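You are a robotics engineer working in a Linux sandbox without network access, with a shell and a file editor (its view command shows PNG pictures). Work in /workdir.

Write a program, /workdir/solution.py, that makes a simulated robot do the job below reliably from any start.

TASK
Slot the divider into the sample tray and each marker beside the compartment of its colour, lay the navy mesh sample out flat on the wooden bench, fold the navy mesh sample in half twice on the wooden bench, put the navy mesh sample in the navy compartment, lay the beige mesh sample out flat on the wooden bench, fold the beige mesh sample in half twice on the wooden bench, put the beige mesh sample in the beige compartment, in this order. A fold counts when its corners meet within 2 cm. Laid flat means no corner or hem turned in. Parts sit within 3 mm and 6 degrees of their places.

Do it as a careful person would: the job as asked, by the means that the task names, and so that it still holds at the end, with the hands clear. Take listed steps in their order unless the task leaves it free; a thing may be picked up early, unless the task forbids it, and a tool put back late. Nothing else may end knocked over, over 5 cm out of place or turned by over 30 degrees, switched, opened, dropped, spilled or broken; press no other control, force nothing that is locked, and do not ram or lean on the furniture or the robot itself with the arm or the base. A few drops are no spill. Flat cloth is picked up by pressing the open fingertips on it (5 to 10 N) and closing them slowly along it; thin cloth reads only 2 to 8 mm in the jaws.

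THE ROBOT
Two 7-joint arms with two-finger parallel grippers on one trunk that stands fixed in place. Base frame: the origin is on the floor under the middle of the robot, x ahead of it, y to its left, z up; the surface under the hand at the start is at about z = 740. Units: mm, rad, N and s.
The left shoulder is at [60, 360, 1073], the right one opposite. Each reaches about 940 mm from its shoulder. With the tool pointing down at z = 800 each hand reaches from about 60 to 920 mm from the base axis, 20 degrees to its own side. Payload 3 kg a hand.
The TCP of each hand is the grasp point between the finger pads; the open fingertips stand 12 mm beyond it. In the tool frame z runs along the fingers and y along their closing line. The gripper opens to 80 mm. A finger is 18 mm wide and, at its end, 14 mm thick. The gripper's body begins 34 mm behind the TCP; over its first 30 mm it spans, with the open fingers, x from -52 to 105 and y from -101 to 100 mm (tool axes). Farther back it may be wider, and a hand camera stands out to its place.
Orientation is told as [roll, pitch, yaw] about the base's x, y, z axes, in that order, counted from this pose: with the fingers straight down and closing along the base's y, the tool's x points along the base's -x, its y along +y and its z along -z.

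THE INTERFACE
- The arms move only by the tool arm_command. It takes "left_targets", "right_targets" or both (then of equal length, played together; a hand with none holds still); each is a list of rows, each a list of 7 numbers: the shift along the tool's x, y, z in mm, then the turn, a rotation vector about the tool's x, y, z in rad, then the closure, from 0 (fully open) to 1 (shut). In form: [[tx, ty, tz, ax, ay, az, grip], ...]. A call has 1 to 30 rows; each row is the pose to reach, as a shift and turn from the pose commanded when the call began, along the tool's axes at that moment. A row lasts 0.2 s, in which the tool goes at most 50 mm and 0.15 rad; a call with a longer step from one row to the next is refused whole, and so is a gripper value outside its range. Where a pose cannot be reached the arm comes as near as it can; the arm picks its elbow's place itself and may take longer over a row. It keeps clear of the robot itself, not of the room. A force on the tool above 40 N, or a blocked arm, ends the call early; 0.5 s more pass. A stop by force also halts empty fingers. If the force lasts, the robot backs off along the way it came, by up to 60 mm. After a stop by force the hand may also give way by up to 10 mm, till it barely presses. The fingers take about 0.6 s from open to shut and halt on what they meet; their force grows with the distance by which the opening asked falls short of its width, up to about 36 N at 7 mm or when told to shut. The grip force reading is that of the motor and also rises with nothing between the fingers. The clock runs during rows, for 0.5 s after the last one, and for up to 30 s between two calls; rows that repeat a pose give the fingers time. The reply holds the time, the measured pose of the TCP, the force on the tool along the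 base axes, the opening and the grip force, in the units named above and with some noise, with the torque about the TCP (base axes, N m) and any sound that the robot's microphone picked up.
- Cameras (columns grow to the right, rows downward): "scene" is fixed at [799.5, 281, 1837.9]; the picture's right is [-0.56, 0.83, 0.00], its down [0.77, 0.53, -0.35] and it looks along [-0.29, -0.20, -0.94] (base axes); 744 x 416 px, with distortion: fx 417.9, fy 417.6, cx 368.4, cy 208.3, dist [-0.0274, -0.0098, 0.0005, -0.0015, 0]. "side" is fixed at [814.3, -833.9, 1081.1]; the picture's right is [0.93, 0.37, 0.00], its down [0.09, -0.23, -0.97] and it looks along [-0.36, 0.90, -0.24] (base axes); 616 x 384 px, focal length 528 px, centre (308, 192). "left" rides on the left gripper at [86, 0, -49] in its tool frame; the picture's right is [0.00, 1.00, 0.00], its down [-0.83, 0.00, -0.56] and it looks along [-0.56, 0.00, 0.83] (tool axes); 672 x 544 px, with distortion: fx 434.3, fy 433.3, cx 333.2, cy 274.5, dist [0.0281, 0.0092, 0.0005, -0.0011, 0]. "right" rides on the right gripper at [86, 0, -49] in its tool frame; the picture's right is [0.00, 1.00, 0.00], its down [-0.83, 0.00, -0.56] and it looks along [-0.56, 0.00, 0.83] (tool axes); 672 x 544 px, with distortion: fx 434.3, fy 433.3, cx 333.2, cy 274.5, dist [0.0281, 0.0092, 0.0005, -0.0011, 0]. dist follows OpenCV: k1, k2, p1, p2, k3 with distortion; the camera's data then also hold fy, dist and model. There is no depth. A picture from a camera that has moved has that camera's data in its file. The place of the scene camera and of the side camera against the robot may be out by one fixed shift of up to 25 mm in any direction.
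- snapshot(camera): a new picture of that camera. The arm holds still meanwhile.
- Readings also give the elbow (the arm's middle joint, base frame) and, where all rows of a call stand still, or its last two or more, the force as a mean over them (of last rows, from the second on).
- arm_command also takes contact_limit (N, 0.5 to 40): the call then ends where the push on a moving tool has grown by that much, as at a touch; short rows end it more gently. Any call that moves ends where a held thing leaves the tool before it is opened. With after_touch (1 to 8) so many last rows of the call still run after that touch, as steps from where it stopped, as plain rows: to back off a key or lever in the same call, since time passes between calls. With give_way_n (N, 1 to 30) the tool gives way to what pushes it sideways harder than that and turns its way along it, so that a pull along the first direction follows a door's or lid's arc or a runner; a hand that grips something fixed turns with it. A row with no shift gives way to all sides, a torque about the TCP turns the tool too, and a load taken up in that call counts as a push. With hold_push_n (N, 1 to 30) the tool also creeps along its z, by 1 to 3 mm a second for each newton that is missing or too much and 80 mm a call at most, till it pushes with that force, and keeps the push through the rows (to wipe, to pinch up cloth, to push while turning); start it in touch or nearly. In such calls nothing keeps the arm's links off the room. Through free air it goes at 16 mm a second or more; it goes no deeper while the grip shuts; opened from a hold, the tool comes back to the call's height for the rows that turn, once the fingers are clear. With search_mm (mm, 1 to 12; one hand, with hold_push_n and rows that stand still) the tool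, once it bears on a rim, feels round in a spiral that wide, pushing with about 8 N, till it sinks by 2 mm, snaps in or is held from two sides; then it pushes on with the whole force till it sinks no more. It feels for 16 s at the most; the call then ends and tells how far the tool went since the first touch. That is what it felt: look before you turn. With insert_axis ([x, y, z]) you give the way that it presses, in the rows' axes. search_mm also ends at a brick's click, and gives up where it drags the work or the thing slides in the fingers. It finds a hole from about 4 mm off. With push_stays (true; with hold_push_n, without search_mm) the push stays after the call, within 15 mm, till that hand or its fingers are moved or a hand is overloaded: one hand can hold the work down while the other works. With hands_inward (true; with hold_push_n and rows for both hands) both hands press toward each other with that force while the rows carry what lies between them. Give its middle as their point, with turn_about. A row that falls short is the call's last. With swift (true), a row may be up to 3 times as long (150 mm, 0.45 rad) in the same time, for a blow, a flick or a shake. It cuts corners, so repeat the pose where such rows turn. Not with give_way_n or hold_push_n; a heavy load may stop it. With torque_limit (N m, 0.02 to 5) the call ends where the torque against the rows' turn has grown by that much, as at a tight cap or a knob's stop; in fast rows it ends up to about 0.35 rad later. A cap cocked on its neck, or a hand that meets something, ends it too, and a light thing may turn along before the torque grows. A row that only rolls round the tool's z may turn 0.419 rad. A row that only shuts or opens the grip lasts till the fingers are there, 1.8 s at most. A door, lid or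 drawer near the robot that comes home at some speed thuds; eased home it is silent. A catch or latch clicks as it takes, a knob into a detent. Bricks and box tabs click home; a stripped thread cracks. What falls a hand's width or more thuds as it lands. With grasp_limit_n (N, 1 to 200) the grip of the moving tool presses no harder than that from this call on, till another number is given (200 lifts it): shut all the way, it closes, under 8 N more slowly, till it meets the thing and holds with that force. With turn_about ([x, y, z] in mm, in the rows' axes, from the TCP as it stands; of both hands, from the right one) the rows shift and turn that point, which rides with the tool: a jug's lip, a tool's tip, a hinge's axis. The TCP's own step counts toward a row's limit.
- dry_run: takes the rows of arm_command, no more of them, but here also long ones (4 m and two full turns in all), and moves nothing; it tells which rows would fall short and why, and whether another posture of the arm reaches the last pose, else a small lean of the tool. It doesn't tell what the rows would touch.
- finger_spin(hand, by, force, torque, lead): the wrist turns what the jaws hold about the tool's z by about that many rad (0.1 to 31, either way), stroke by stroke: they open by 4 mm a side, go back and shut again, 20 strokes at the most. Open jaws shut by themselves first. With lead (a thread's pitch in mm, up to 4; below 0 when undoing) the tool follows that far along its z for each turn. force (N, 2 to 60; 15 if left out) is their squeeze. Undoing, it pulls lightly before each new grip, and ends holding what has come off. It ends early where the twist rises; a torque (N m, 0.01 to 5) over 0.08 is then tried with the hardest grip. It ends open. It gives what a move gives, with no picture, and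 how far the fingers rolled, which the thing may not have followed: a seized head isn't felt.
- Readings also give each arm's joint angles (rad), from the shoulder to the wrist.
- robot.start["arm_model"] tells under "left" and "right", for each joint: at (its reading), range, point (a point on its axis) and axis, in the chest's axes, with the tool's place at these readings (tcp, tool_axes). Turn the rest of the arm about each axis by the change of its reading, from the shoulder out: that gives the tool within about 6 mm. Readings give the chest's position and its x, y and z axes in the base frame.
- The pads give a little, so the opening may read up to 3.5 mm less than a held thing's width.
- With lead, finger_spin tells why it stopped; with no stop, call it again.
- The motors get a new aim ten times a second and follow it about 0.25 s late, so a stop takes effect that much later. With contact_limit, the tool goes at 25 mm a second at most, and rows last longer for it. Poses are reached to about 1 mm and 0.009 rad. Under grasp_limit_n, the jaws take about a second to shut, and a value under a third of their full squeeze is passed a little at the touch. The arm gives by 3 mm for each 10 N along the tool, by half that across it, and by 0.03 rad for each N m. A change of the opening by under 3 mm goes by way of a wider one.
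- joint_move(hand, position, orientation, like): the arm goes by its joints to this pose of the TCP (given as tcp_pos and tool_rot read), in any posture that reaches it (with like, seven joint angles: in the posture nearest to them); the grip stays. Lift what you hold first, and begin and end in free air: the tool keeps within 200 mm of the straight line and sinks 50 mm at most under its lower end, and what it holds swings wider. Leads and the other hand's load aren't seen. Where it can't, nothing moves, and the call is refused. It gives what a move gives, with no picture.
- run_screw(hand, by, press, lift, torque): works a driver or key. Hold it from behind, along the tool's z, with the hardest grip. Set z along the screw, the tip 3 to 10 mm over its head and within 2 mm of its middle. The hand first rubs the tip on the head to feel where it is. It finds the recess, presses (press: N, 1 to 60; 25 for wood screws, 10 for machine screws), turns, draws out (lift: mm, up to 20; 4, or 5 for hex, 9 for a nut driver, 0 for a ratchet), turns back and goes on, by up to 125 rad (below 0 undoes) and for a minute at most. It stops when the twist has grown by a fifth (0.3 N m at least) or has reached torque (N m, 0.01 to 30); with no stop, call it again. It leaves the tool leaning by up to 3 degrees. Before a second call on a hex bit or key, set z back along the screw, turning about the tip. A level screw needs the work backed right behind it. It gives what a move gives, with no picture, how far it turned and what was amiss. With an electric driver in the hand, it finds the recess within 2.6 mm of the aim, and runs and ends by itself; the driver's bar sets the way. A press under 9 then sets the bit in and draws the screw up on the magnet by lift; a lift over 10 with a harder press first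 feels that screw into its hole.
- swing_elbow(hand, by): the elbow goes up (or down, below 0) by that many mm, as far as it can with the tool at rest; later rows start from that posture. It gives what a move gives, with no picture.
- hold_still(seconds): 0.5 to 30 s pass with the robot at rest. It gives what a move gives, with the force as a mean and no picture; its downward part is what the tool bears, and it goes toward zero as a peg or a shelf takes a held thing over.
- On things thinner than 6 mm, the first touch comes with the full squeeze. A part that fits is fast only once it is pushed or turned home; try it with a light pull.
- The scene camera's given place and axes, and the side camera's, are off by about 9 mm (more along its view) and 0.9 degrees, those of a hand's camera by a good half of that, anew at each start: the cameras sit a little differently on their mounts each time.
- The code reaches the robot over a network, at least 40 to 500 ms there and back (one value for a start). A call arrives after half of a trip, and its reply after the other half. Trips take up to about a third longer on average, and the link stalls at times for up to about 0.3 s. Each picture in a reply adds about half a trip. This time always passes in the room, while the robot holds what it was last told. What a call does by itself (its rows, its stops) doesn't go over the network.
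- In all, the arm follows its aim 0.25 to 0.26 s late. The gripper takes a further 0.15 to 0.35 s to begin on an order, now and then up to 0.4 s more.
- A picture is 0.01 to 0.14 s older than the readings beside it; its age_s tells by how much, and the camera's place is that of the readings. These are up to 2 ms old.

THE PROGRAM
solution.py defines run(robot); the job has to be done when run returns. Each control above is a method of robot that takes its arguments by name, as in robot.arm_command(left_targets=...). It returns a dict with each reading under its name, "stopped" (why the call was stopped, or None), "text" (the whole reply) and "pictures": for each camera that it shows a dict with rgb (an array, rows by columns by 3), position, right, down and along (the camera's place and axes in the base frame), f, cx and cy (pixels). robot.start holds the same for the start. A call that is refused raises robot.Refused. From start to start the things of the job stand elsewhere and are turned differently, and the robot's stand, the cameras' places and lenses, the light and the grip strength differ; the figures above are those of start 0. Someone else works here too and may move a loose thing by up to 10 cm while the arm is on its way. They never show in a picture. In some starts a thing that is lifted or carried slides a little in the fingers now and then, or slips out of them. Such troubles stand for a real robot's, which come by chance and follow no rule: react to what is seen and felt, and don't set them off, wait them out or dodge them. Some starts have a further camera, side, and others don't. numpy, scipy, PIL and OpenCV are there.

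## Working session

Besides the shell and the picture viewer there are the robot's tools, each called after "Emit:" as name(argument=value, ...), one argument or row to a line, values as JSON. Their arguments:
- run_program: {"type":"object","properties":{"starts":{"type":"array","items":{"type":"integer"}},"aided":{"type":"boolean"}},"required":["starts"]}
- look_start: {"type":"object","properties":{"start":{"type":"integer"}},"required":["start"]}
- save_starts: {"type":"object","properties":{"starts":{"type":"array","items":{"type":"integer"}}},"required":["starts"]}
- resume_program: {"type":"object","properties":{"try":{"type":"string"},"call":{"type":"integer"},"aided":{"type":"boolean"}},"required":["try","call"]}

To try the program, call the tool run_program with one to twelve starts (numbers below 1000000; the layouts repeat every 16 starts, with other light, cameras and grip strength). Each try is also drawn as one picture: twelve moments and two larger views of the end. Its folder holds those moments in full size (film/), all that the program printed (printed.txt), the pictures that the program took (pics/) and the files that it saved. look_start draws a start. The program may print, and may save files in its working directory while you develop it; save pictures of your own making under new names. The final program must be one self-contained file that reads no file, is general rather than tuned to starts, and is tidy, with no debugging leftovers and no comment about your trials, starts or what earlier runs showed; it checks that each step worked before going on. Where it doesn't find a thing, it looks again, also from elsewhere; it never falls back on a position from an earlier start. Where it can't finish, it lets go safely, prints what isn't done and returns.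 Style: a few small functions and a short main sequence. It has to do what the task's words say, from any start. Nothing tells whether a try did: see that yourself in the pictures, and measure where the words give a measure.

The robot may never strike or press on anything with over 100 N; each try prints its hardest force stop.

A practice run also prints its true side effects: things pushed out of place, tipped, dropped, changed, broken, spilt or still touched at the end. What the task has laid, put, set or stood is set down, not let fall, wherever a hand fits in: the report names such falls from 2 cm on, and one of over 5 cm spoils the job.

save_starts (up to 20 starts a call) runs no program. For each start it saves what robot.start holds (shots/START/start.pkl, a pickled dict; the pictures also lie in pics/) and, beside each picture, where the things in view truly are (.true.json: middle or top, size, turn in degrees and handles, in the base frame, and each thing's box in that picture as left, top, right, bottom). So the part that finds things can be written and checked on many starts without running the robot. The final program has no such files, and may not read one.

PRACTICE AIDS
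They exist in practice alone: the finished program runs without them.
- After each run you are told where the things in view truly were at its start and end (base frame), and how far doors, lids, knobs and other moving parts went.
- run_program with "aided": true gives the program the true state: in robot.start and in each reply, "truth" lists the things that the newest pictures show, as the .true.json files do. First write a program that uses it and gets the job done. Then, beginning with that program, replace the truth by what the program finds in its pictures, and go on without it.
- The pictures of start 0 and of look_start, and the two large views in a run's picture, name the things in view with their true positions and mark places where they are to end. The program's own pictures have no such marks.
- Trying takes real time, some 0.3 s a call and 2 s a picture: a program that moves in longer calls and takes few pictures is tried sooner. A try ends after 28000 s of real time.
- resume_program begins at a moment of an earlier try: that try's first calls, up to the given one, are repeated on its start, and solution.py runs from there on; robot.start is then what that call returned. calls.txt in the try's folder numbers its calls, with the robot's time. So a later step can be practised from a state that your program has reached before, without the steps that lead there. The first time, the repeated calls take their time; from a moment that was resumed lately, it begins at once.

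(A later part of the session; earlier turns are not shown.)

```bash
cd /workdir; ls; ls fin; wc -l fin/*.py solution.py; cat mkf.sh; cat t45.py; cat t50.py
```

```text
calib.pkl
ci.py
drop.pkl
exp
fake.py
fin
inh.py
kv.py
last.sh
lib
lib_033
lib_037
lib_045
lib_046
lib_047
lib_048
lib_050
lib_051
lib_052
mk.sh
mkf.sh
mont.py
ms.py
pics
pp.py
runs
sd.py
shots
sm.sh
solution.py
sq.py
src
stack5.pkl
start0
state5.pkl
sub.py
sv.py
t0.py
t1.py
t10.py
t11.py
t12.py
t13.py
t14.py
t15.py
t16.py
t17.py
t18.py
t19.py
t2.py
t20.py
t21.py
t22.py
t23.py
t24.py
t25.py
t26.py
t27.py
t28.py
t29.py
t3.py
t30.py
t31.py
t32.py
t33.py
t34.py
t35.py
t36.py
t37.py
t38.py
t39.py
t4.py
t40.py
t41.py
t42.py
t43.py
t44.py
t45.py
t46.py
t47.py
t48.py
t49.py
t5.py
t50.py
t6.py
t7.py
t8.py
t9.py
t_tray.py
v
00_head.py
10_arms.py
20_view.py
30_rigid.py
35_tray.py
36_parts.py
40_grasp.py
50_cell.py
60_cloth.py
70_fold.py
80_main.py
    85 fin/00_head.py
   164 fin/10_arms.py
   110 fin/20_view.py
   104 fin/30_rigid.py
    34 fin/35_tray.py
   139 fin/36_parts.py
    81 fin/40_grasp.py
   312 fin/50_cell.py
   267 fin/60_cloth.py
   603 fin/70_fold.py
    27 fin/80_main.py
  1926 solution.py
  3852 total
#!/bin/bash
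cd /workdir; cat fin/*.py > solution.py; python3 -c "import ast;ast.parse(open('solution.py').read())"; python3 -m pyflakes solution.py 2>/dev/null; wc -l solution.py; grep -nE "log\(|P\[|NSHOW|NOB|time\.|open\(" solution.py | grep -v "np.log"
# replay smoke test of the final file with saved views
import sys,pickle,glob,re,numpy as np
exec(open('/workdir/solution.py').read()); from fake import Fake
def kv(p):
    v=pickle.load(open(p,'rb')); K=v['inner']
    return View(dict(rgb=v['rgb'],position=v['place'],right=v['frame'][:,0],down=v['frame'][:,1],along=v['frame'][:,2],f=K[0,0],fy=K[1,1],cx=K[0,2],cy=K[1,2]),v['lens'])
for rn,skip in (('052_start439',[8]),):
    L=open(f'runs/{rn}/log.txt').read(); t=eval(re.search(r'^tray (\[.*?\]) (\S+)',L,re.M).group(1)); front=float(re.search(r'^zone (\S+)',L,re.M).group(1))
    W=iter([eval(x) for x in re.findall(r'^pinched (\[.*?\])',L,re.M)])
    r=Fake(globals(),3,0); seq=iter([n for n in range(1,30) if n not in skip and glob.glob(f'runs/{rn}/s{n:02d}_0.pkl')][:9 if skip else 12])
    def scan(s,hand,spot,distance,tilt=.12,yaw=0):
        s.look(hand,spot,distance,tilt,yaw); n=next(seq); print(' scan',n,distance,end=''); return [kv(f'runs/{rn}/s{n:02d}_{k}.pkl') for k in range(3)]
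    Arms.scan=scan
    def survey(s): s.tray=(vec(*t),np.eye(3))
    Cell.survey=survey; Cell.check_tray=lambda s:None; Folder.find_front=lambda s,b:front
    def fp(s,name,others):
        s.parts[name]=(vec(t[0]+100,t[1]+330,762),yawed(np.pi/2)); r.width=SIZE[name][1]-1; return []
    Cell.find_parts=fp; Cell.pick=lambda s,n,g,v:(s.arms.move('right',gap=0),1); Cell.looks_seated=lambda *a:True; tray_near=lambda *a:None
    if 'ph' not in globals(): ph=Cell.press_home; td=Folder.touch_down
    Cell.press_home=lambda s,n:(ph(s,n),1)
    Folder.still_there=lambda *a:True
    def touch(s,p,c,pl): r.width=min(next(W)); return td(s,p,c,pl)
    Folder.touch_down=touch
    m=re.search(r'^fold1 \S+ \S+ (\[.*?\]) (\[.*?\])',L,re.M)
    Folder.corner_below=lambda s,h,c: m and vec(*eval(m.group(1+(h=='right'))))
    COMPARTMENT["navy"]=COMPARTMENT.pop("beige"); seq=iter(list(seq)+[9]); run(r); print(r.bad)
exec(open('/workdir/kv.py').read()); from fake import Fake
def folder(rn):
    L=open(f'{rn}/log.txt').read(); t=eval(re.search(r'^tray (\[.*?\]) (\S+)',L,re.M).group(1)); front=float(re.search(r'^zone (\S+)',L,re.M).group(1))
    r=Fake(globals(),3,4.5); ce=Cell(r); ce.tray=(vec(*t),np.eye(3)); ce.parts={n:seat(ce.tray,n) for n in NAME}
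    Folder.find_front=lambda s,b:front; f=Folder(ce); f.survey(); f.still_there=lambda *a:True
    return r,f
if __name__=='__main__':
  for rn in sorted(glob.glob('runs/05[12]*'))[int(sys.argv[1])::2]:
    r,f=folder(rn); s=smp(rn+'/s01','navy',330,743); p=f.spreading_pinches(s,[],0)[0]
    print(rn[-3:],[((q.point+q.slide-s.box()[0])[:2].round().tolist(),round(float(q.yaw),1)) for q in p.values()])
```

```bash
cd /workdir; ./mkf.sh; time python3 t45.py 2>&1 | tail -30
```

```text
1926 solution.py
Done: find the tray.
Done: slot the divider.
Done: slot the navy marker.
Done: slot the beige marker.
Done: find a bare place on the bench.
 scan 1 490 scan 2 490 scan 3 490 scan 4 490The navy sample lies flat.
 scan 5 230The navy sample in 2 layers: corners 7 mm apart, hump 7 mm.
 scan 6 230The navy sample in 2 layers: corners 8 mm apart, hump 4 mm.
 scan 7 230The navy sample in 4 layers: corners 7 mm apart, hump 6 mm.
 scan 9 330 scan 10 230The navy sample in 4 layers: corners 8 mm apart, hump 2 mm.
Done: lay out, fold and stow the navy sample.
 scan 9 330Done: check that the samples are still in their compartments.
Done: check that the parts are still in their slots.
[]
real	0m12.396s
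user	0m14.411s
sys	0m1.487s
```

```bash
cd /workdir; cat fin/00_head.py fin/10_arms.py fin/80_main.py
```

```text
"""Fits out the sample tray, then lays out, folds and stows the two mesh samples.

Units are mm, rad and N, all in the robot's base frame.
"""
from functools import cached_property, partial
from typing import NamedTuple

import cv2
import numpy as np
from scipy import ndimage
from scipy.optimize import least_squares
from scipy.spatial.transform import Rotation

HANDS = ("left", "right")
SIDE = {"left": 1, "right": -1}
OTHER = {"left": "right", "right": "left"}
UP = np.array([0.0, 0.0, 1.0])
BENCH = 740.0
TIP = 12.0                              # the fingertips stand this far beyond the TCP
LENS = np.array([86.0, 0.0, -49.0])     # a hand's camera in its tool frame
LENS_PITCH = 0.594                      # the camera looks this far ahead of the fingers


class Trouble(Exception):
    """A step cannot be done."""


# ---------------------------------------------------------------- geometry

def vec(*values):
    return np.array(values, float)


def at(point, z):
    return vec(point[0], point[1], z)


def heading(angle):
    return np.stack([np.cos(angle), np.sin(angle), np.zeros_like(angle)], -1)


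def bearing(direction):
    return np.arctan2(direction[1], direction[0])


def span(a, b=(0, 0)):
    """Distance in the plane of the bench."""
    return np.hypot(a[0] - b[0], a[1] - b[1])


def wrap(angle, period=2 * np.pi, middle=0.0):
    return (angle - middle + period / 2) % period - period / 2 + middle


def spin(rotation_vector):
    return cv2.Rodrigues(np.array(rotation_vector, float))[0]


def turn_of(matrix):
    return Rotation.from_matrix(matrix).as_rotvec()


def yawed(angles):
    return Rotation.from_rotvec(np.multiply.outer(angles, UP)).as_matrix()


def lattice(*ranges):
    return np.stack(np.meshgrid(*ranges, indexing="ij"), -1).reshape(-1, len(ranges))


def grid(centre, reach, step):
    steps = np.arange(-reach, reach + step / 2, step)
    return centre + lattice(steps, steps, [0])


def combine(centres, axes):
    """Every centre with every set of axes."""
    return np.repeat(centres, len(axes), 0), np.tile(axes, (len(centres), 1, 1))


def tool(yaw=0.0, pitch=0.0, roll=0.0):
    """Axes of a hand; with no pitch and roll its fingers point straight down."""
    return Rotation.from_euler("xyz", [roll, pitch, yaw]).as_matrix() * [-1, 1, -1]


# ---------------------------------------------------------------- arms

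class Arms:
    """Moves the hands to poses in the base frame and keeps the newest readings."""

    def __init__(self, robot):
        self.robot = robot
        self.now = robot.start
        self.chest = np.array(robot.start["chest position"])
        self.model = robot.start["arm_model"]
        self.gap = {hand: min(80.0, robot.start[hand + "_grip_width"]) for hand in HANDS}
        self.lens = {hand: np.zeros(6) for hand in HANDS}
        self.parking = {hand: vec(400, 690 * SIDE[hand], BENCH + 380) for hand in HANDS}

    def pos(self, hand):
        return np.array(self.now[hand + "_tcp_pos"])

    def axes(self, hand):
        roll, pitch, yaw = self.now[hand + "_tool_rot"]
        return tool(yaw, pitch, roll)

    def width(self, hand):
        return self.now[hand + "_grip_width"]

    def weight(self, hand):
        self.now = self.robot.hold_still(seconds=1.0)
        return -self.now.get(hand + "_mean force", self.now[hand + "_contact_force"])[2]

    def shoulder(self, hand):
        return self.chest + self.model[hand]["point"][1]

    def forward(self, hand, joints, links=7):
        """The pose of the hand at these joint angles; with fewer links, the place of the joint after them."""
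        model = self.model[hand]
        pos, axes = np.array([*model["point"], model["tcp"]][links]), np.array(model["tool_axes"]).T
        for i in reversed(range(links)):
            turn = spin(np.multiply(model["axis"][i], joints[i] - model["at"][i]))
            pos, axes = turn @ (pos - model["point"][i]) + model["point"][i], turn @ axes
        return pos + self.chest, axes

    def posture(self, hand, pos, axes):
        """Elbow-up joint angles for a pose, well inside their ranges and with the elbow clear of the trunk, or None."""
        low, high = np.array(self.model[hand]["range"]).T + [[0.12], [-0.12]]
        low[3] = 0.6
        swing = -SIDE[hand] * bearing(pos - self.shoulder(hand))
        roll = wrap(SIDE[hand] * (bearing(axes[:, 1]) - np.pi / 2) + swing, middle=(low[6] + high[6]) / 2)
        joints = easy = np.clip([swing, 0.3, 0, 1.9, 0, 1.0, roll], low + 0.01, high - 0.01)

        def misfit(joints, stiffness):
            p, a = self.forward(hand, joints)
            return np.r_[p - pos, 200 * cv2.Rodrigues(a @ axes.T)[0].ravel(), (joints - easy) * [1, .1, 1.5, .1, 1, .1, .1] * stiffness]

        for stiffness in (30, 1):
            fit = least_squares(misfit, joints, bounds=(low, high), max_nfev=20, ftol=1e-3, args=[stiffness])
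            joints = fit.x
        return joints if np.linalg.norm(fit.fun[:6]) < 2 and span(self.forward(hand, joints, 3)[0]) > 185 else None

    def reaches(self, hand, pos, axes):
        return self.posture(hand, pos, axes) is not None

    def apart(self, poses):
        """The least distance between the middle lines of the two forearms and wrists, at poses that they reach."""
        lines = []
        for hand, (pos, axes) in poses.items():
            joints = self.posture(hand, pos, axes)
            chain = [self.forward(hand, joints, links)[0] for links in (3, 5, 6)] + [pos - 100 * axes[:, 2]]
            lines.append(np.linspace(chain[:-1], chain[1:], 12).reshape(-1, 3))
        return np.linalg.norm(lines[0][:, None] - lines[1], axis=2).min()

    def glide(self, ways, step=35, rows=1, **options):
        """Takes each hand through its list of (position, axes, gap); what is None or left out stays."""
        poses = {hand: [(self.pos(hand), self.axes(hand), self.gap[hand])] for hand in ways}
        for leg in zip(*ways.values()):
            starts = [poses[hand][-1] for hand in ways]
            ends = [[old if new is None else new for old, new in zip(start, (*goal, None, None))]
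                    for start, goal in zip(starts, leg)]
            turns = [turn_of(a[1].T @ b[1]) for a, b in zip(starts, ends)]
            count = int(np.ceil(max(rows, *[np.linalg.norm(turn) / 0.14 for turn in turns],
                                    *[np.linalg.norm(b[0] - a[0]) / step for a, b in zip(starts, ends)])))
            for hand, a, b, turn in zip(ways, starts, ends, turns):
                poses[hand] += [(a[0] + (b[0] - a[0]) * u, a[1] @ spin(turn * u), a[2] + (b[2] - a[2]) * u)
                                for u in np.arange(1, count + 1) / count]
        for first in range(0, len(poses[hand]) - 1, 30):
            targets = {}
            for hand, path in poses.items():
                origin, frame, _ = path[first]
                targets[hand + "_targets"] = [
                    [*(frame.T @ (p - origin)).tolist(), *turn_of(frame.T @ a).tolist(), float(np.clip(1 - gap / 80, 0, 1))]
                    for p, a, gap in path[first + 1:first + 31]]
                self.gap[hand] = path[first:first + 31][-1][2]
            self.now = self.robot.arm_command(**targets, **options)
            if self.now["stopped"]:
                return False
        return True

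    def move(self, hand, pos=None, axes=None, gap=None, **options):
        return self.glide({hand: [(pos, axes, gap)]}, **options)

    def settle(self, hand, pos, axes):
        """Moves to a pose, and again while it is off by over a millimetre."""
        for _ in range(3):
            if not self.move(hand, pos, axes, step=20, rows=3) or np.linalg.norm(pos - self.pos(hand)) < 1:
                break

    def touch(self, hand, pos, axes=None, limit=4):
        """Moves gently toward a pose; tells whether it met something on the way."""
        return not self.move(hand, pos, axes, step=5, contact_limit=limit)

    def carry(self, hand, pos, axes):
        """Goes straight to a pose; the hand turns the way round that its wrist allows."""
        start, joints = self.pos(hand), np.array(self.now[hand + "_joint angles"])
        change = self.posture(hand, pos, axes)
        if change is None:
            return False
        way = [(start + (pos - start) * u, self.forward(hand, joints + (change - joints) * u)[1]) for u in (1 / 3, 2 / 3)]
        return self.glide({hand: way + [(pos, axes)]}, step=30) and np.linalg.norm(pos - self.pos(hand)) < 15

    def travel(self, hand, pos, axes):
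        """Goes through free air to a pose, and arrives with the elbow up."""
        joints = self.posture(hand, pos, axes)
        if joints is None:
            return False
        if self.pos(hand)[2] < BENCH + 170:
            self.move(hand, at(self.pos(hand), BENCH + 180))
        above = at(pos, max(pos[2], BENCH + 180))
        angles = Rotation.from_matrix(axes * [-1, 1, -1]).as_euler("xyz")
        try:
            self.now = self.robot.joint_move(hand=hand, position=above.tolist(), orientation=angles.tolist(),
                                             like=joints.tolist())
        except self.robot.Refused:
            return False
        if above[2] > pos[2]:
            self.move(hand, pos, axes)
        return np.linalg.norm(pos - self.pos(hand)) < 15

    def park(self, hand):
        if np.linalg.norm(self.pos(hand) - self.parking[hand]) > 30:
            self.travel(hand, self.parking[hand], tool(0.3 * SIDE[hand]))

    def photo(self, hand):
        return View(self.robot.snapshot(camera=hand)["pictures"][hand], self.lens[hand])

    def look(self, hand, spot, distance, tilt=0.2, yaw=0.0):
        """A picture of a spot; the view slants more and more till the arm can take it."""
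        for slant in np.arange(tilt, 1.0, 0.1):
            axes = tool(yaw, LENS_PITCH - slant - 0.13)
            camera = spot + distance * (UP * np.cos(slant) - heading(yaw) * np.sin(slant))
            if self.travel(hand, camera - axes @ LENS, axes):
                self.now = self.robot.hold_still(seconds=0.5)
                return self.photo(hand)
        return None

    def scan(self, hand, spot, distance, tilt=0.12, yaw=0.0):
        """Three pictures of a spot from places close together, for heights; none if the arm can't take them."""
        views = [self.look(hand, spot, distance, tilt, yaw)]
        if not views[0]:
            return []
        start = self.pos(hand)
        for step in ([-0.06, -0.03, 0], [-0.05, 0.17, 0]):
            self.glide({hand: [(start + yawed(yaw) @ step * distance,), (None,)]}, rows=2)
            views.append(self.photo(hand))
        return views


# ---------------------------------------------------------------- the job

def clear_hands(arms):
    """Sets down whatever a hand still holds, and takes both hands out of the way."""
    for hand in HANDS:
        if arms.gap[hand] < 2 < arms.width(hand):
            arms.touch(hand, at(arms.pos(hand), BENCH + TIP + 8))
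        arms.move(hand, gap=min(80, arms.width(hand) + 30))
        arms.park(hand)


def run(robot):
    cell = Cell(robot)
    folder = Folder(cell)
    steps = [("find the tray", cell.survey),
             *[(f"slot the {NAME[name]}", partial(cell.slot, name)) for name in NAME],
             ("find a bare place on the bench", folder.survey),
             *[(f"lay out, fold and stow the {colour} sample", partial(folder.finish, colour)) for colour in COMPARTMENT],
             ("check that the samples are still in their compartments", folder.check_samples),
             ("check that the parts are still in their slots", cell.check_parts)]
    try:
        while steps:
            steps[0][1]()
            print(f"Done: {steps.pop(0)[0]}.")
    except Exception as why:
        print(f"Stopped by {why!r}. Not done: {'; '.join(name for name, _ in steps)}.")
    clear_hands(cell.arms)
```

```bash
cd /workdir; sed -n 1,330p fin/70_fold.py
```

```text
# ---------------------------------------------------------------- pinching cloth

SHUT = 1.2          # the gap asked of jaws that hold cloth
INSET = 32          # a corner is pinched this far along its hem
MEET = 18           # corners nearer than this have met
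FOLD_ASIDE = 75     # the folding is done this far to the left of where the sample lies flat
PATIENCE = 3000     # after so many seconds, nothing new is begun
# The least and the most that the jaws read when they hold any cloth, one layer, one or two, and all of two or four.
ANY, SINGLE, FEW, ALL_OF = (2.2, 30), (2.2, 7), (2.2, 11), {2: (7.7, 15), 4: (14, 30)}
# Pinches through two and four layers, in the order of trying: how far from the hem and from the open end, gap and force.
END_PINCHES = {2: ((64, 12, 62, 9), (58, 14, 66, 10), (52, 12, 72, 10)),
               4: ((73, 13, 76, 14), (68, 16, 78, 16), (62, 12, 78, 18))}


class Pinch(NamedTuple):
    point: np.ndarray       # where the open fingers come down
    yaw: float
    gap: float
    slide: np.ndarray       # the hand moves by this while it shuts, so that the inner finger stays put
    edges: np.ndarray = None    # a point on each edge of the corner that it goes by


class OpenEnd(NamedTuple):
    point: np.ndarray       # the outermost place of a fold's open corner
    legs: np.ndarray
    inset: np.ndarray       # how far the top layer's corner is inside it, along each leg
    offset: np.ndarray      # how far that corner is inside the lowest layer's
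    humped: bool

    def meets(self):
        return not self.humped and span(self.offset) < MEET


def corner_pinch(corner, leg, yaw):
    """A pinch that closes along one leg of a corner, with the hand turned near to a yaw."""
    hem, side = corner.legs[leg], corner.legs[1 - leg]
    return Pinch(corner.point + INSET * hem + 15 * side, wrap(bearing(hem) - np.pi / 2, np.pi, yaw), 50, 19 * hem,
                 corner.point + 25 * corner.legs)


def top_pinch(stack):
    """A pinch at the right end of a twice folded sample, where it is open; by its top layers there it hangs as a strip."""
    middle, along, across, length, _ = stack.box()
    return Pinch(middle + along * (62 - length / 2) + across * 12 + UP * 17, bearing(across), 52, along * 20)


def all_pinches(sample, missed):
    """Pinches at the corners and at smooth places near the outline, each with its worth; none near a missed one."""
    folded, pinches = sample.is_folded(), [(300, top_pinch(sample))] * int(sample.is_stack())
    for corner in sample.corners:
        for leg in np.flatnonzero(corner.smooth & (corner.point[2] < BENCH + 8 or not folded)):
            heights = sample.value(sample.height, corner.point + lattice(np.arange(12, 70, 6), [17]) @ corner.legs[[leg, 1 - leg]])
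            pinches.append((110 + corner.clear - 6 * min(np.ptp(heights), 15), corner_pinch(corner, leg, 0)))
    spots = grid(sample.middle, 280, 14)
    spots = spots[abs(sample.value(sample.depth, spots) - 41 - 16 * folded) < 19]
    for yaw in np.arange(-3, 3) * np.pi / 6:
        smooth = spots[sample.smooth(spots, np.tile(heading(yaw + np.pi / 2), (len(spots), 1)), 38)]
        pinches += [(np.clip(BENCH + 55 - spot[2], 0, 50), Pinch(spot, yaw, 56 - 10 * folded, np.zeros(3)))
                    for spot in (sample.lifted(smooth) if len(smooth) else ())]
    return [(worth, pinch) for worth, pinch in pinches if sum(span(pinch.point, spot) < 35 for spot in missed) < 1 + (worth > 170)]


def thread_pairs(sample, missed, gap):
    """Pairs of pinches at the ends of long threads, the best first: low, and near a hem unless another lies under it."""
    pairs, wanted = [], 56 if sample.is_folded() else 15
    for worth, ends, inward in sample.threads(max(wanted, 40)):
        slide = np.clip(span(*ends) / 2 - 109, 0, gap / 2 - 6)
        if all(span(end, spot) > 25 for end in ends for spot in missed):
            worth -= 0.5 * abs(sample.value(sample.depth, ends.mean(0)) - wanted) + 3 * ends[:, 2].sum()
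            pairs.append((worth, [Pinch(end, bearing(way) - np.pi / 2, gap, slide * way) for end, way in zip(ends, inward)]))
    return [pair for _, pair in sorted(pairs, key=lambda pair: -pair[0])]


def wide_pairs(sample, missed, whim, random):
    """Pairs of pinches far apart, the best first: at corners and in line with the weave; whim varies the choice."""
    choices = all_pinches(sample, missed)
    points = np.reshape([pinch.point for _, pinch in choices], (-1, 3))
    worths = [worth for worth, _ in choices] + whim * np.sin(points @ heading(random.uniform(0, 7)) / 40 + random.uniform(0, 7))
    ways = (points - points[:, None]).T
    lengths, in_line = np.hypot(*ways[:2]), np.cos(4 * (bearing(ways) - sample.twist_at(points)))
    scores = np.triu(np.minimum(lengths, 340) + worths + worths[:, None] + 25 * (in_line + in_line.T)) * (lengths > 225)
    return [[choices[k][1] for k in divmod(index, len(choices))] for index in np.argsort(-scores, None)[:min(9000, np.count_nonzero(scores))]]


def bulk(yaw, direction):
    """How far a hand stands out from its TCP in a direction."""
    x, y, _ = direction @ tool(yaw)
    return max(101 * abs(y) + 52 * abs(x), 105 * x + 45 * abs(y))


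class Folder:
    """Lays out, folds and stows the samples, on the bare part of the bench to the left of the tray."""

    def __init__(self, cell):
        self.cell, self.arms = cell, cell.arms
        self.random = np.random.default_rng(0)
        self.side = self.front = self.middle = self.lean = None
        self.last_seen = {}
        self.grips = {}
        self.failed = []        # the hands whose last pinch missed

    def survey(self):
        """Marks out the bare place, between the tray and the bench's front edge."""
        centre, frame = self.cell.tray
        rim = centre + lattice([-205, 205], [-155, 155], [0]) @ frame.T
        self.side = rim[:, 1].max() + 218
        self.front = self.find_front(rim[:, 0].min())
        self.middle = vec(self.front + 207, self.side, BENCH)
        self.arms.parking["left"][:2] = self.front + 120, self.side + 465
        self.last_seen = {"navy": self.middle + [-30, 305, 0], "beige": self.middle + [260, 345, 0]}
        # An arm cannot fold tighter than 345 mm from its shoulder; nearer than that, the hands lean outward.
        aside = np.clip(self.arms.shoulder("left")[1] - abs(self.side) - 150, 0, 345)
        short = np.sqrt(345 ** 2 - aside ** 2) + self.arms.shoulder("left")[0] - self.front - 72
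        self.lean = np.clip(short / 207, 0, 0.35)

    def check_clock(self):
        if self.arms.now["time"] > PATIENCE:
            raise Trouble("the samples are taking too long")

    def find_front(self, beyond):
        """The x of the bench's front edge: the first long line on the robot's side of a given x."""
        line, xs = Shape([(vec(0, -300, 0), vec(0, 300, 0), UP, UP)], 8), np.arange(beyond - 15, beyond - 300, -1.0)
        for back in (0, 100, -60):
            view = self.arms.look("right", vec(beyond - back, self.side - 150, BENCH), 500, 0.05)
            if view:
                scores = line.score([view], *combine(lattice(xs, [self.side - 150], [BENCH]), yawed(np.arange(-3, 4) / 100)))
                scores = scores.reshape(len(xs), -1).max(1)
                if scores.max() > 0.55:
                    first = np.argmax(scores > 0.55)
                    return xs[first + scores[first:first + 6].argmax()]
        raise Trouble("the bench's edge was not found")

    def scan(self, colour, spot, distance, reach, yaw=0.0):
        """What pictures from above a spot show of a sample, or None."""
        hand = "left" if spot[1] > self.side - 60 else "right"
        self.arms.park(OTHER[hand])
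        views = self.arms.scan(hand, spot, distance, 0.12, -SIDE[hand] * yaw)
        sample = views and Sample(views, colour, spot, reach, spot[2])
        return sample if sample and sample.area > 2000 else None

    def see(self, colour, distance=490, height=3):
        """The whole sample from above; looks where it was last, then all over the bench."""
        spots = sorted(lattice((self.front + 150, self.front + 420), self.side + np.arange(-700, 400, 330), [BENCH]),
                       key=lambda spot: span(spot, self.last_seen[colour]))
        for spot in [self.last_seen[colour]] + spots:
            for far, yaw in ((distance, 0), (500, 0), (500, 1.3), (600, 0)):
                sample = self.scan(colour, at(spot, BENCH + height), far, 330, yaw)
                if (not sample or sample.area < 18000) and self.unsnag(colour):
                    return self.see(colour)
                if not sample:
                    break
                centred = far > 450 and span(spot, sample.middle) < 40
                spot = self.last_seen[colour] = sample.middle
                if sample.whole or centred:
                    return sample
        raise Trouble(f"the {colour} sample was not found")

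    def grip(self, yaw):
        return tool(yaw, self.lean * np.cos(yaw))

    def can_pinch(self, pinches):
        """Whether the hands reach these pinches, with their fingers on the bench and clear of the tray's walls."""
        walls = self.cell.obstacles(None)
        del walls[4:6]
        return all(pinch.point[0] - abs(np.sin(pinch.yaw)) * pinch.gap / 2 > self.front + 12
                   and clearance(at(pinch.point, BENCH + TIP + 8) + hand_points(pinch.gap) @ tool(pinch.yaw).T, walls).min() > 4
                   and all(self.arms.reaches(hand, at(pinch.point, z), self.grip(pinch.yaw)) for z in (BENCH + TIP, BENCH + 180))
                   for hand, pinch in pinches.items())

    def keeps_arms_apart(self, pinches):
        return self.arms.apart({hand: (at(pinch.point, BENCH + TIP), self.grip(pinch.yaw)) for hand, pinch in pinches.items()}) > 222

    def holding(self):
        return [hand for hand in HANDS if self.arms.gap[hand] < SHUT + 0.1 and self.arms.width(hand) > ANY[0]]

    def still_there(self, hand, pinch, colour):
        """Whether a look from just above shows the cloth where it is to be pinched."""
        near = Sample([self.arms.photo(hand)], colour, pinch.point, 130, pinch.point[2])
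        if pinch.edges is None or not near.area:
            return near.value(near.mask, grid(pinch.point, 20, 10)).mean() > 0.3
        return all(np.linalg.norm((near.outline - point)[:, :2], axis=1).min() < 14 for point in pinch.edges)

    def touch_down(self, pinches, colour, plumb):
        """Sets the open fingertips on the cloth, if a last look shows it still there; tells whether they are on it."""
        arms, between = self.arms, np.mean([pinch.point for pinch in pinches.values()], 0)
        for hand in HANDS:
            if hand not in pinches or any(span(arms.pos(hand), pinches[other].point) < 300 for other in pinches if other != hand):
                arms.park(hand)
        axes = {hand: tool(pinch.yaw) if plumb else self.grip(pinch.yaw) for hand, pinch in pinches.items()}
        for hand, pinch in pinches.items():
            if not any(arms.travel(hand, at(pinch.point + aside, BENCH + height), axes[hand])
                       for aside, height in (((pinch.point - between) * 0.35 + [30, 0, 0], 220), (vec(30, 0, 0), 220), (0, 180))):
                return False

        def over(height):
            return {hand: at(pinch.point, BENCH + height) - axes[hand][:, 2] * TIP for hand, pinch in pinches.items()}

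        arms.glide({hand: [(pos - [20 * plumb, 0, 0], axes[hand], 80)] for hand, pos in over(120).items()})
        if not all(self.still_there(hand, pinch, colour) for hand, pinch in pinches.items()):
            return False
        arms.glide({hand: [(pos, axes[hand], pinches[hand].gap)] for hand, pos in over(33).items()}, step=20)
        arms.glide({hand: [(pos, axes[hand])] for hand, pos in over(5 + 9 * self.lean).items()}, step=5, contact_limit=4)
        if any(arms.pos(hand)[2] > BENCH + TIP + 26 for hand in pinches):
            self.release(pinches)
            return False
        return True

    def pinch(self, pinches, colour, force=6, reading=ANY):
        """Presses the open fingertips on the cloth and closes them along it.

        Tells whether every hand holds it, and by no more layers than the reading allows.
        """
        arms, self.failed = self.arms, list(pinches)
        if self.touch_down(pinches, colour, reading in ALL_OF.values()):
            arms.glide({hand: [(None,)] for hand in pinches}, rows=4, hold_push_n=force)
            arms.glide({hand: [(arms.pos(hand) + pinch.slide, None, SHUT)] for hand, pinch in pinches.items()}, rows=14, hold_push_n=force)
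            too_thick = np.mean([arms.width(hand) for hand in pinches]) > reading[1]
            self.failed = [hand for hand in pinches if too_thick or arms.width(hand) <= reading[0]]
            if self.failed:
                self.unpinch(pinches)
        return not self.failed

    def release(self, hands, gap=50):
        """Opens the fingers and lifts the hands off."""
        arms = self.arms
        arms.glide({hand: [(None, None, gap)] for hand in hands})
        arms.glide({hand: [(arms.pos(hand) + UP * 30,), (arms.pos(hand) + UP * 170, None, 80)] for hand in hands}, step=25)

    def let_spring(self, outward, floor):
        """Opens the fingers so that the pleats spring out; one that stays standing is taken up and let go again."""
        arms = self.arms
        starts = {hand: arms.pos(hand) + 20 * way for hand, way in outward.items()}
        for _ in range(4):
            arms.glide({hand: [(None, None, 76)] for hand in starts})
            arms.glide({hand: [(pos,), (at(pos, floor + TIP + 15),), (None, None, SHUT)] for hand, pos in starts.items()}, step=25, rows=3)
            standing = self.holding()
            arms.glide({hand: [(at(pos - 4 * outward[hand], floor + TIP + 42),)] for hand, pos in starts.items()}, step=12)
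            if not standing:
                break
        self.release(starts, 76)

    def unpinch(self, pinches):
        """The pinch in reverse: presses the fingertips on the cloth and opens them along it, which draws the pleat out."""
        arms, gap = self.arms, max(pinch.gap for pinch in pinches.values())
        arms.glide({hand: [(None,)] for hand in pinches}, rows=4, hold_push_n=3)
        arms.glide({hand: [(arms.pos(hand) - pinch.slide, None, gap)] for hand, pinch in pinches.items()}, rows=12, hold_push_n=3)
        self.release(pinches, gap)

    def unsnag(self, colour):
        """If the sample has caught on an open finger: draws it out on the bench, holds it down with the other hand and pulls free."""
        arms = self.arms
        hand = next((hand for hand in HANDS if arms.pos(hand)[2] > BENCH + 200 and arms.photo(hand).cloth_at_fingers()), None)
        if not hand:
            return False
        self.check_clock()
        other, out, spot = OTHER[hand], vec(0, SIDE[hand], 0), self.middle + [0, 40, 0]
        arms.park(other)
        arms.travel(hand, spot - out * 170 + UP * 400, tool())
        arms.move(hand, spot + out * 110 + UP * 35, step=25)
        if arms.travel(other, spot - out * 110 + UP * 70, tool()):
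            arms.move(other, gap=30)
            arms.touch(other, spot - out * 110, limit=14)
        arms.touch(hand, arms.pos(hand) + out * 40 + UP * 90, limit=self.random.uniform(10, 25))
        self.release([other])
        self.last_seen[colour] = spot
        return True

    def set_down(self):
        """Lays the sample on the bench from wherever the hands hold it, and lets go."""
        arms = self.arms
        for goal in (self.middle + [80, 0, 0], self.middle, None, None):
            hands = self.holding()
            for hand in HANDS:
                if hand not in hands and arms.gap[hand] < 40:
                    arms.move(hand, gap=80)
                    arms.park(hand)
            if not hands:
                return
            between = np.mean([arms.pos(hand) for hand in hands], 0)
            shift = at(between if goal is None else goal, BENCH + 32) - between
            if arms.glide({hand: [(arms.pos(hand) + shift * [0.8, 0.8, 0.5],), (arms.pos(hand) + shift,)] for hand in hands}, step=25) \
                    and all(arms.pos(hand)[2] < BENCH + 45 for hand in hands):
                break
        self.release(hands)

    # ------------------------------------------------------------ both hands together

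    def width(self):
        return span(self.arms.pos("left"), self.arms.pos("right"))

    def sweep(self, way, width, aside=0, step=32, **options):
        """Takes both hands, side by side, through places given from the middle of the bare place, outward and up."""
        self.arms.glide({hand: [(self.middle + [x, aside + SIDE[hand] * width / 2, z], self.grips[hand]) for x, z in way] for hand in HANDS},
                        step=step, **options)
        return len(self.holding()) == 2 and all(abs(self.arms.pos(hand)[2] - BENCH - way[-1][1]) < 12 for hand in HANDS)

    def hang(self, pinches, place, most, aside=0):
        """Lifts the cloth in both hands and draws it taut, up to a width; returns how far apart they are, or 0 if one lost it."""
        arms, width = self.arms, self.width()
        start, angle = (arms.pos("left") + arms.pos("right")) / 2, bearing(arms.pos("left") - arms.pos("right"))
        shift, turn, ways = self.middle + [place[0], aside, place[1]] - start, wrap(np.pi / 2 - angle), {}
        for hand, pinch in pinches.items():
            yaw = 0 if abs(pinch.yaw + turn) < 0.5 else pinch.yaw + turn
            ways[hand] = [(start + shift * [u, u, rise] + heading(angle + turn * u) * SIDE[hand] * width / 2,
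                           spin([0, self.lean * u, 0]) @ tool(pinch.yaw + (yaw - pinch.yaw) * u, self.lean * np.cos(pinch.yaw) * (1 - u)))
                          for u, rise in ((0, 0.1), (0.3, 0.45), (0.65, 0.8), (1, 1))]
            self.grips[hand] = ways[hand][-1][1]
        held = arms.glide(ways, step=32) and len(self.holding()) == 2
        if held and most > width + 3:
            held = self.sweep([place], most, aside, step=4, contact_limit=2.5)
            width = self.width() - 5 * bool(arms.now["stopped"])
        return width if held else 0

    def land(self, middle, along, forward, width, floor):
        """Brings a long hem down to just over its place and lets it go there."""
        axes = self.grip(bearing(along) - np.pi / 2)

        def pose(hand, height, short):
            return at(middle + along * SIDE[hand] * width / 2 - forward * short, floor + height) - axes[:, 2] * TIP, axes

        self.arms.glide({hand: [pose(hand, *step) for step in ((56, 20), (39, 9), (36, 7))] for hand in HANDS}, step=8)
        self.let_spring({hand: along * SIDE[hand] for hand in HANDS}, floor)

    # ------------------------------------------------------------ laying flat

    def hem_pinches(self, sample, ways, missed=()):
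        """Pinches for the ends of a long hem, and the first of these ways (1 is outward) that it can be laid by it."""
        for way in ways:
            for a, b in sample.long_hems():
                (left, left_leg), (right, right_leg) = [(a, 0), (b, 1)][::-way]
```

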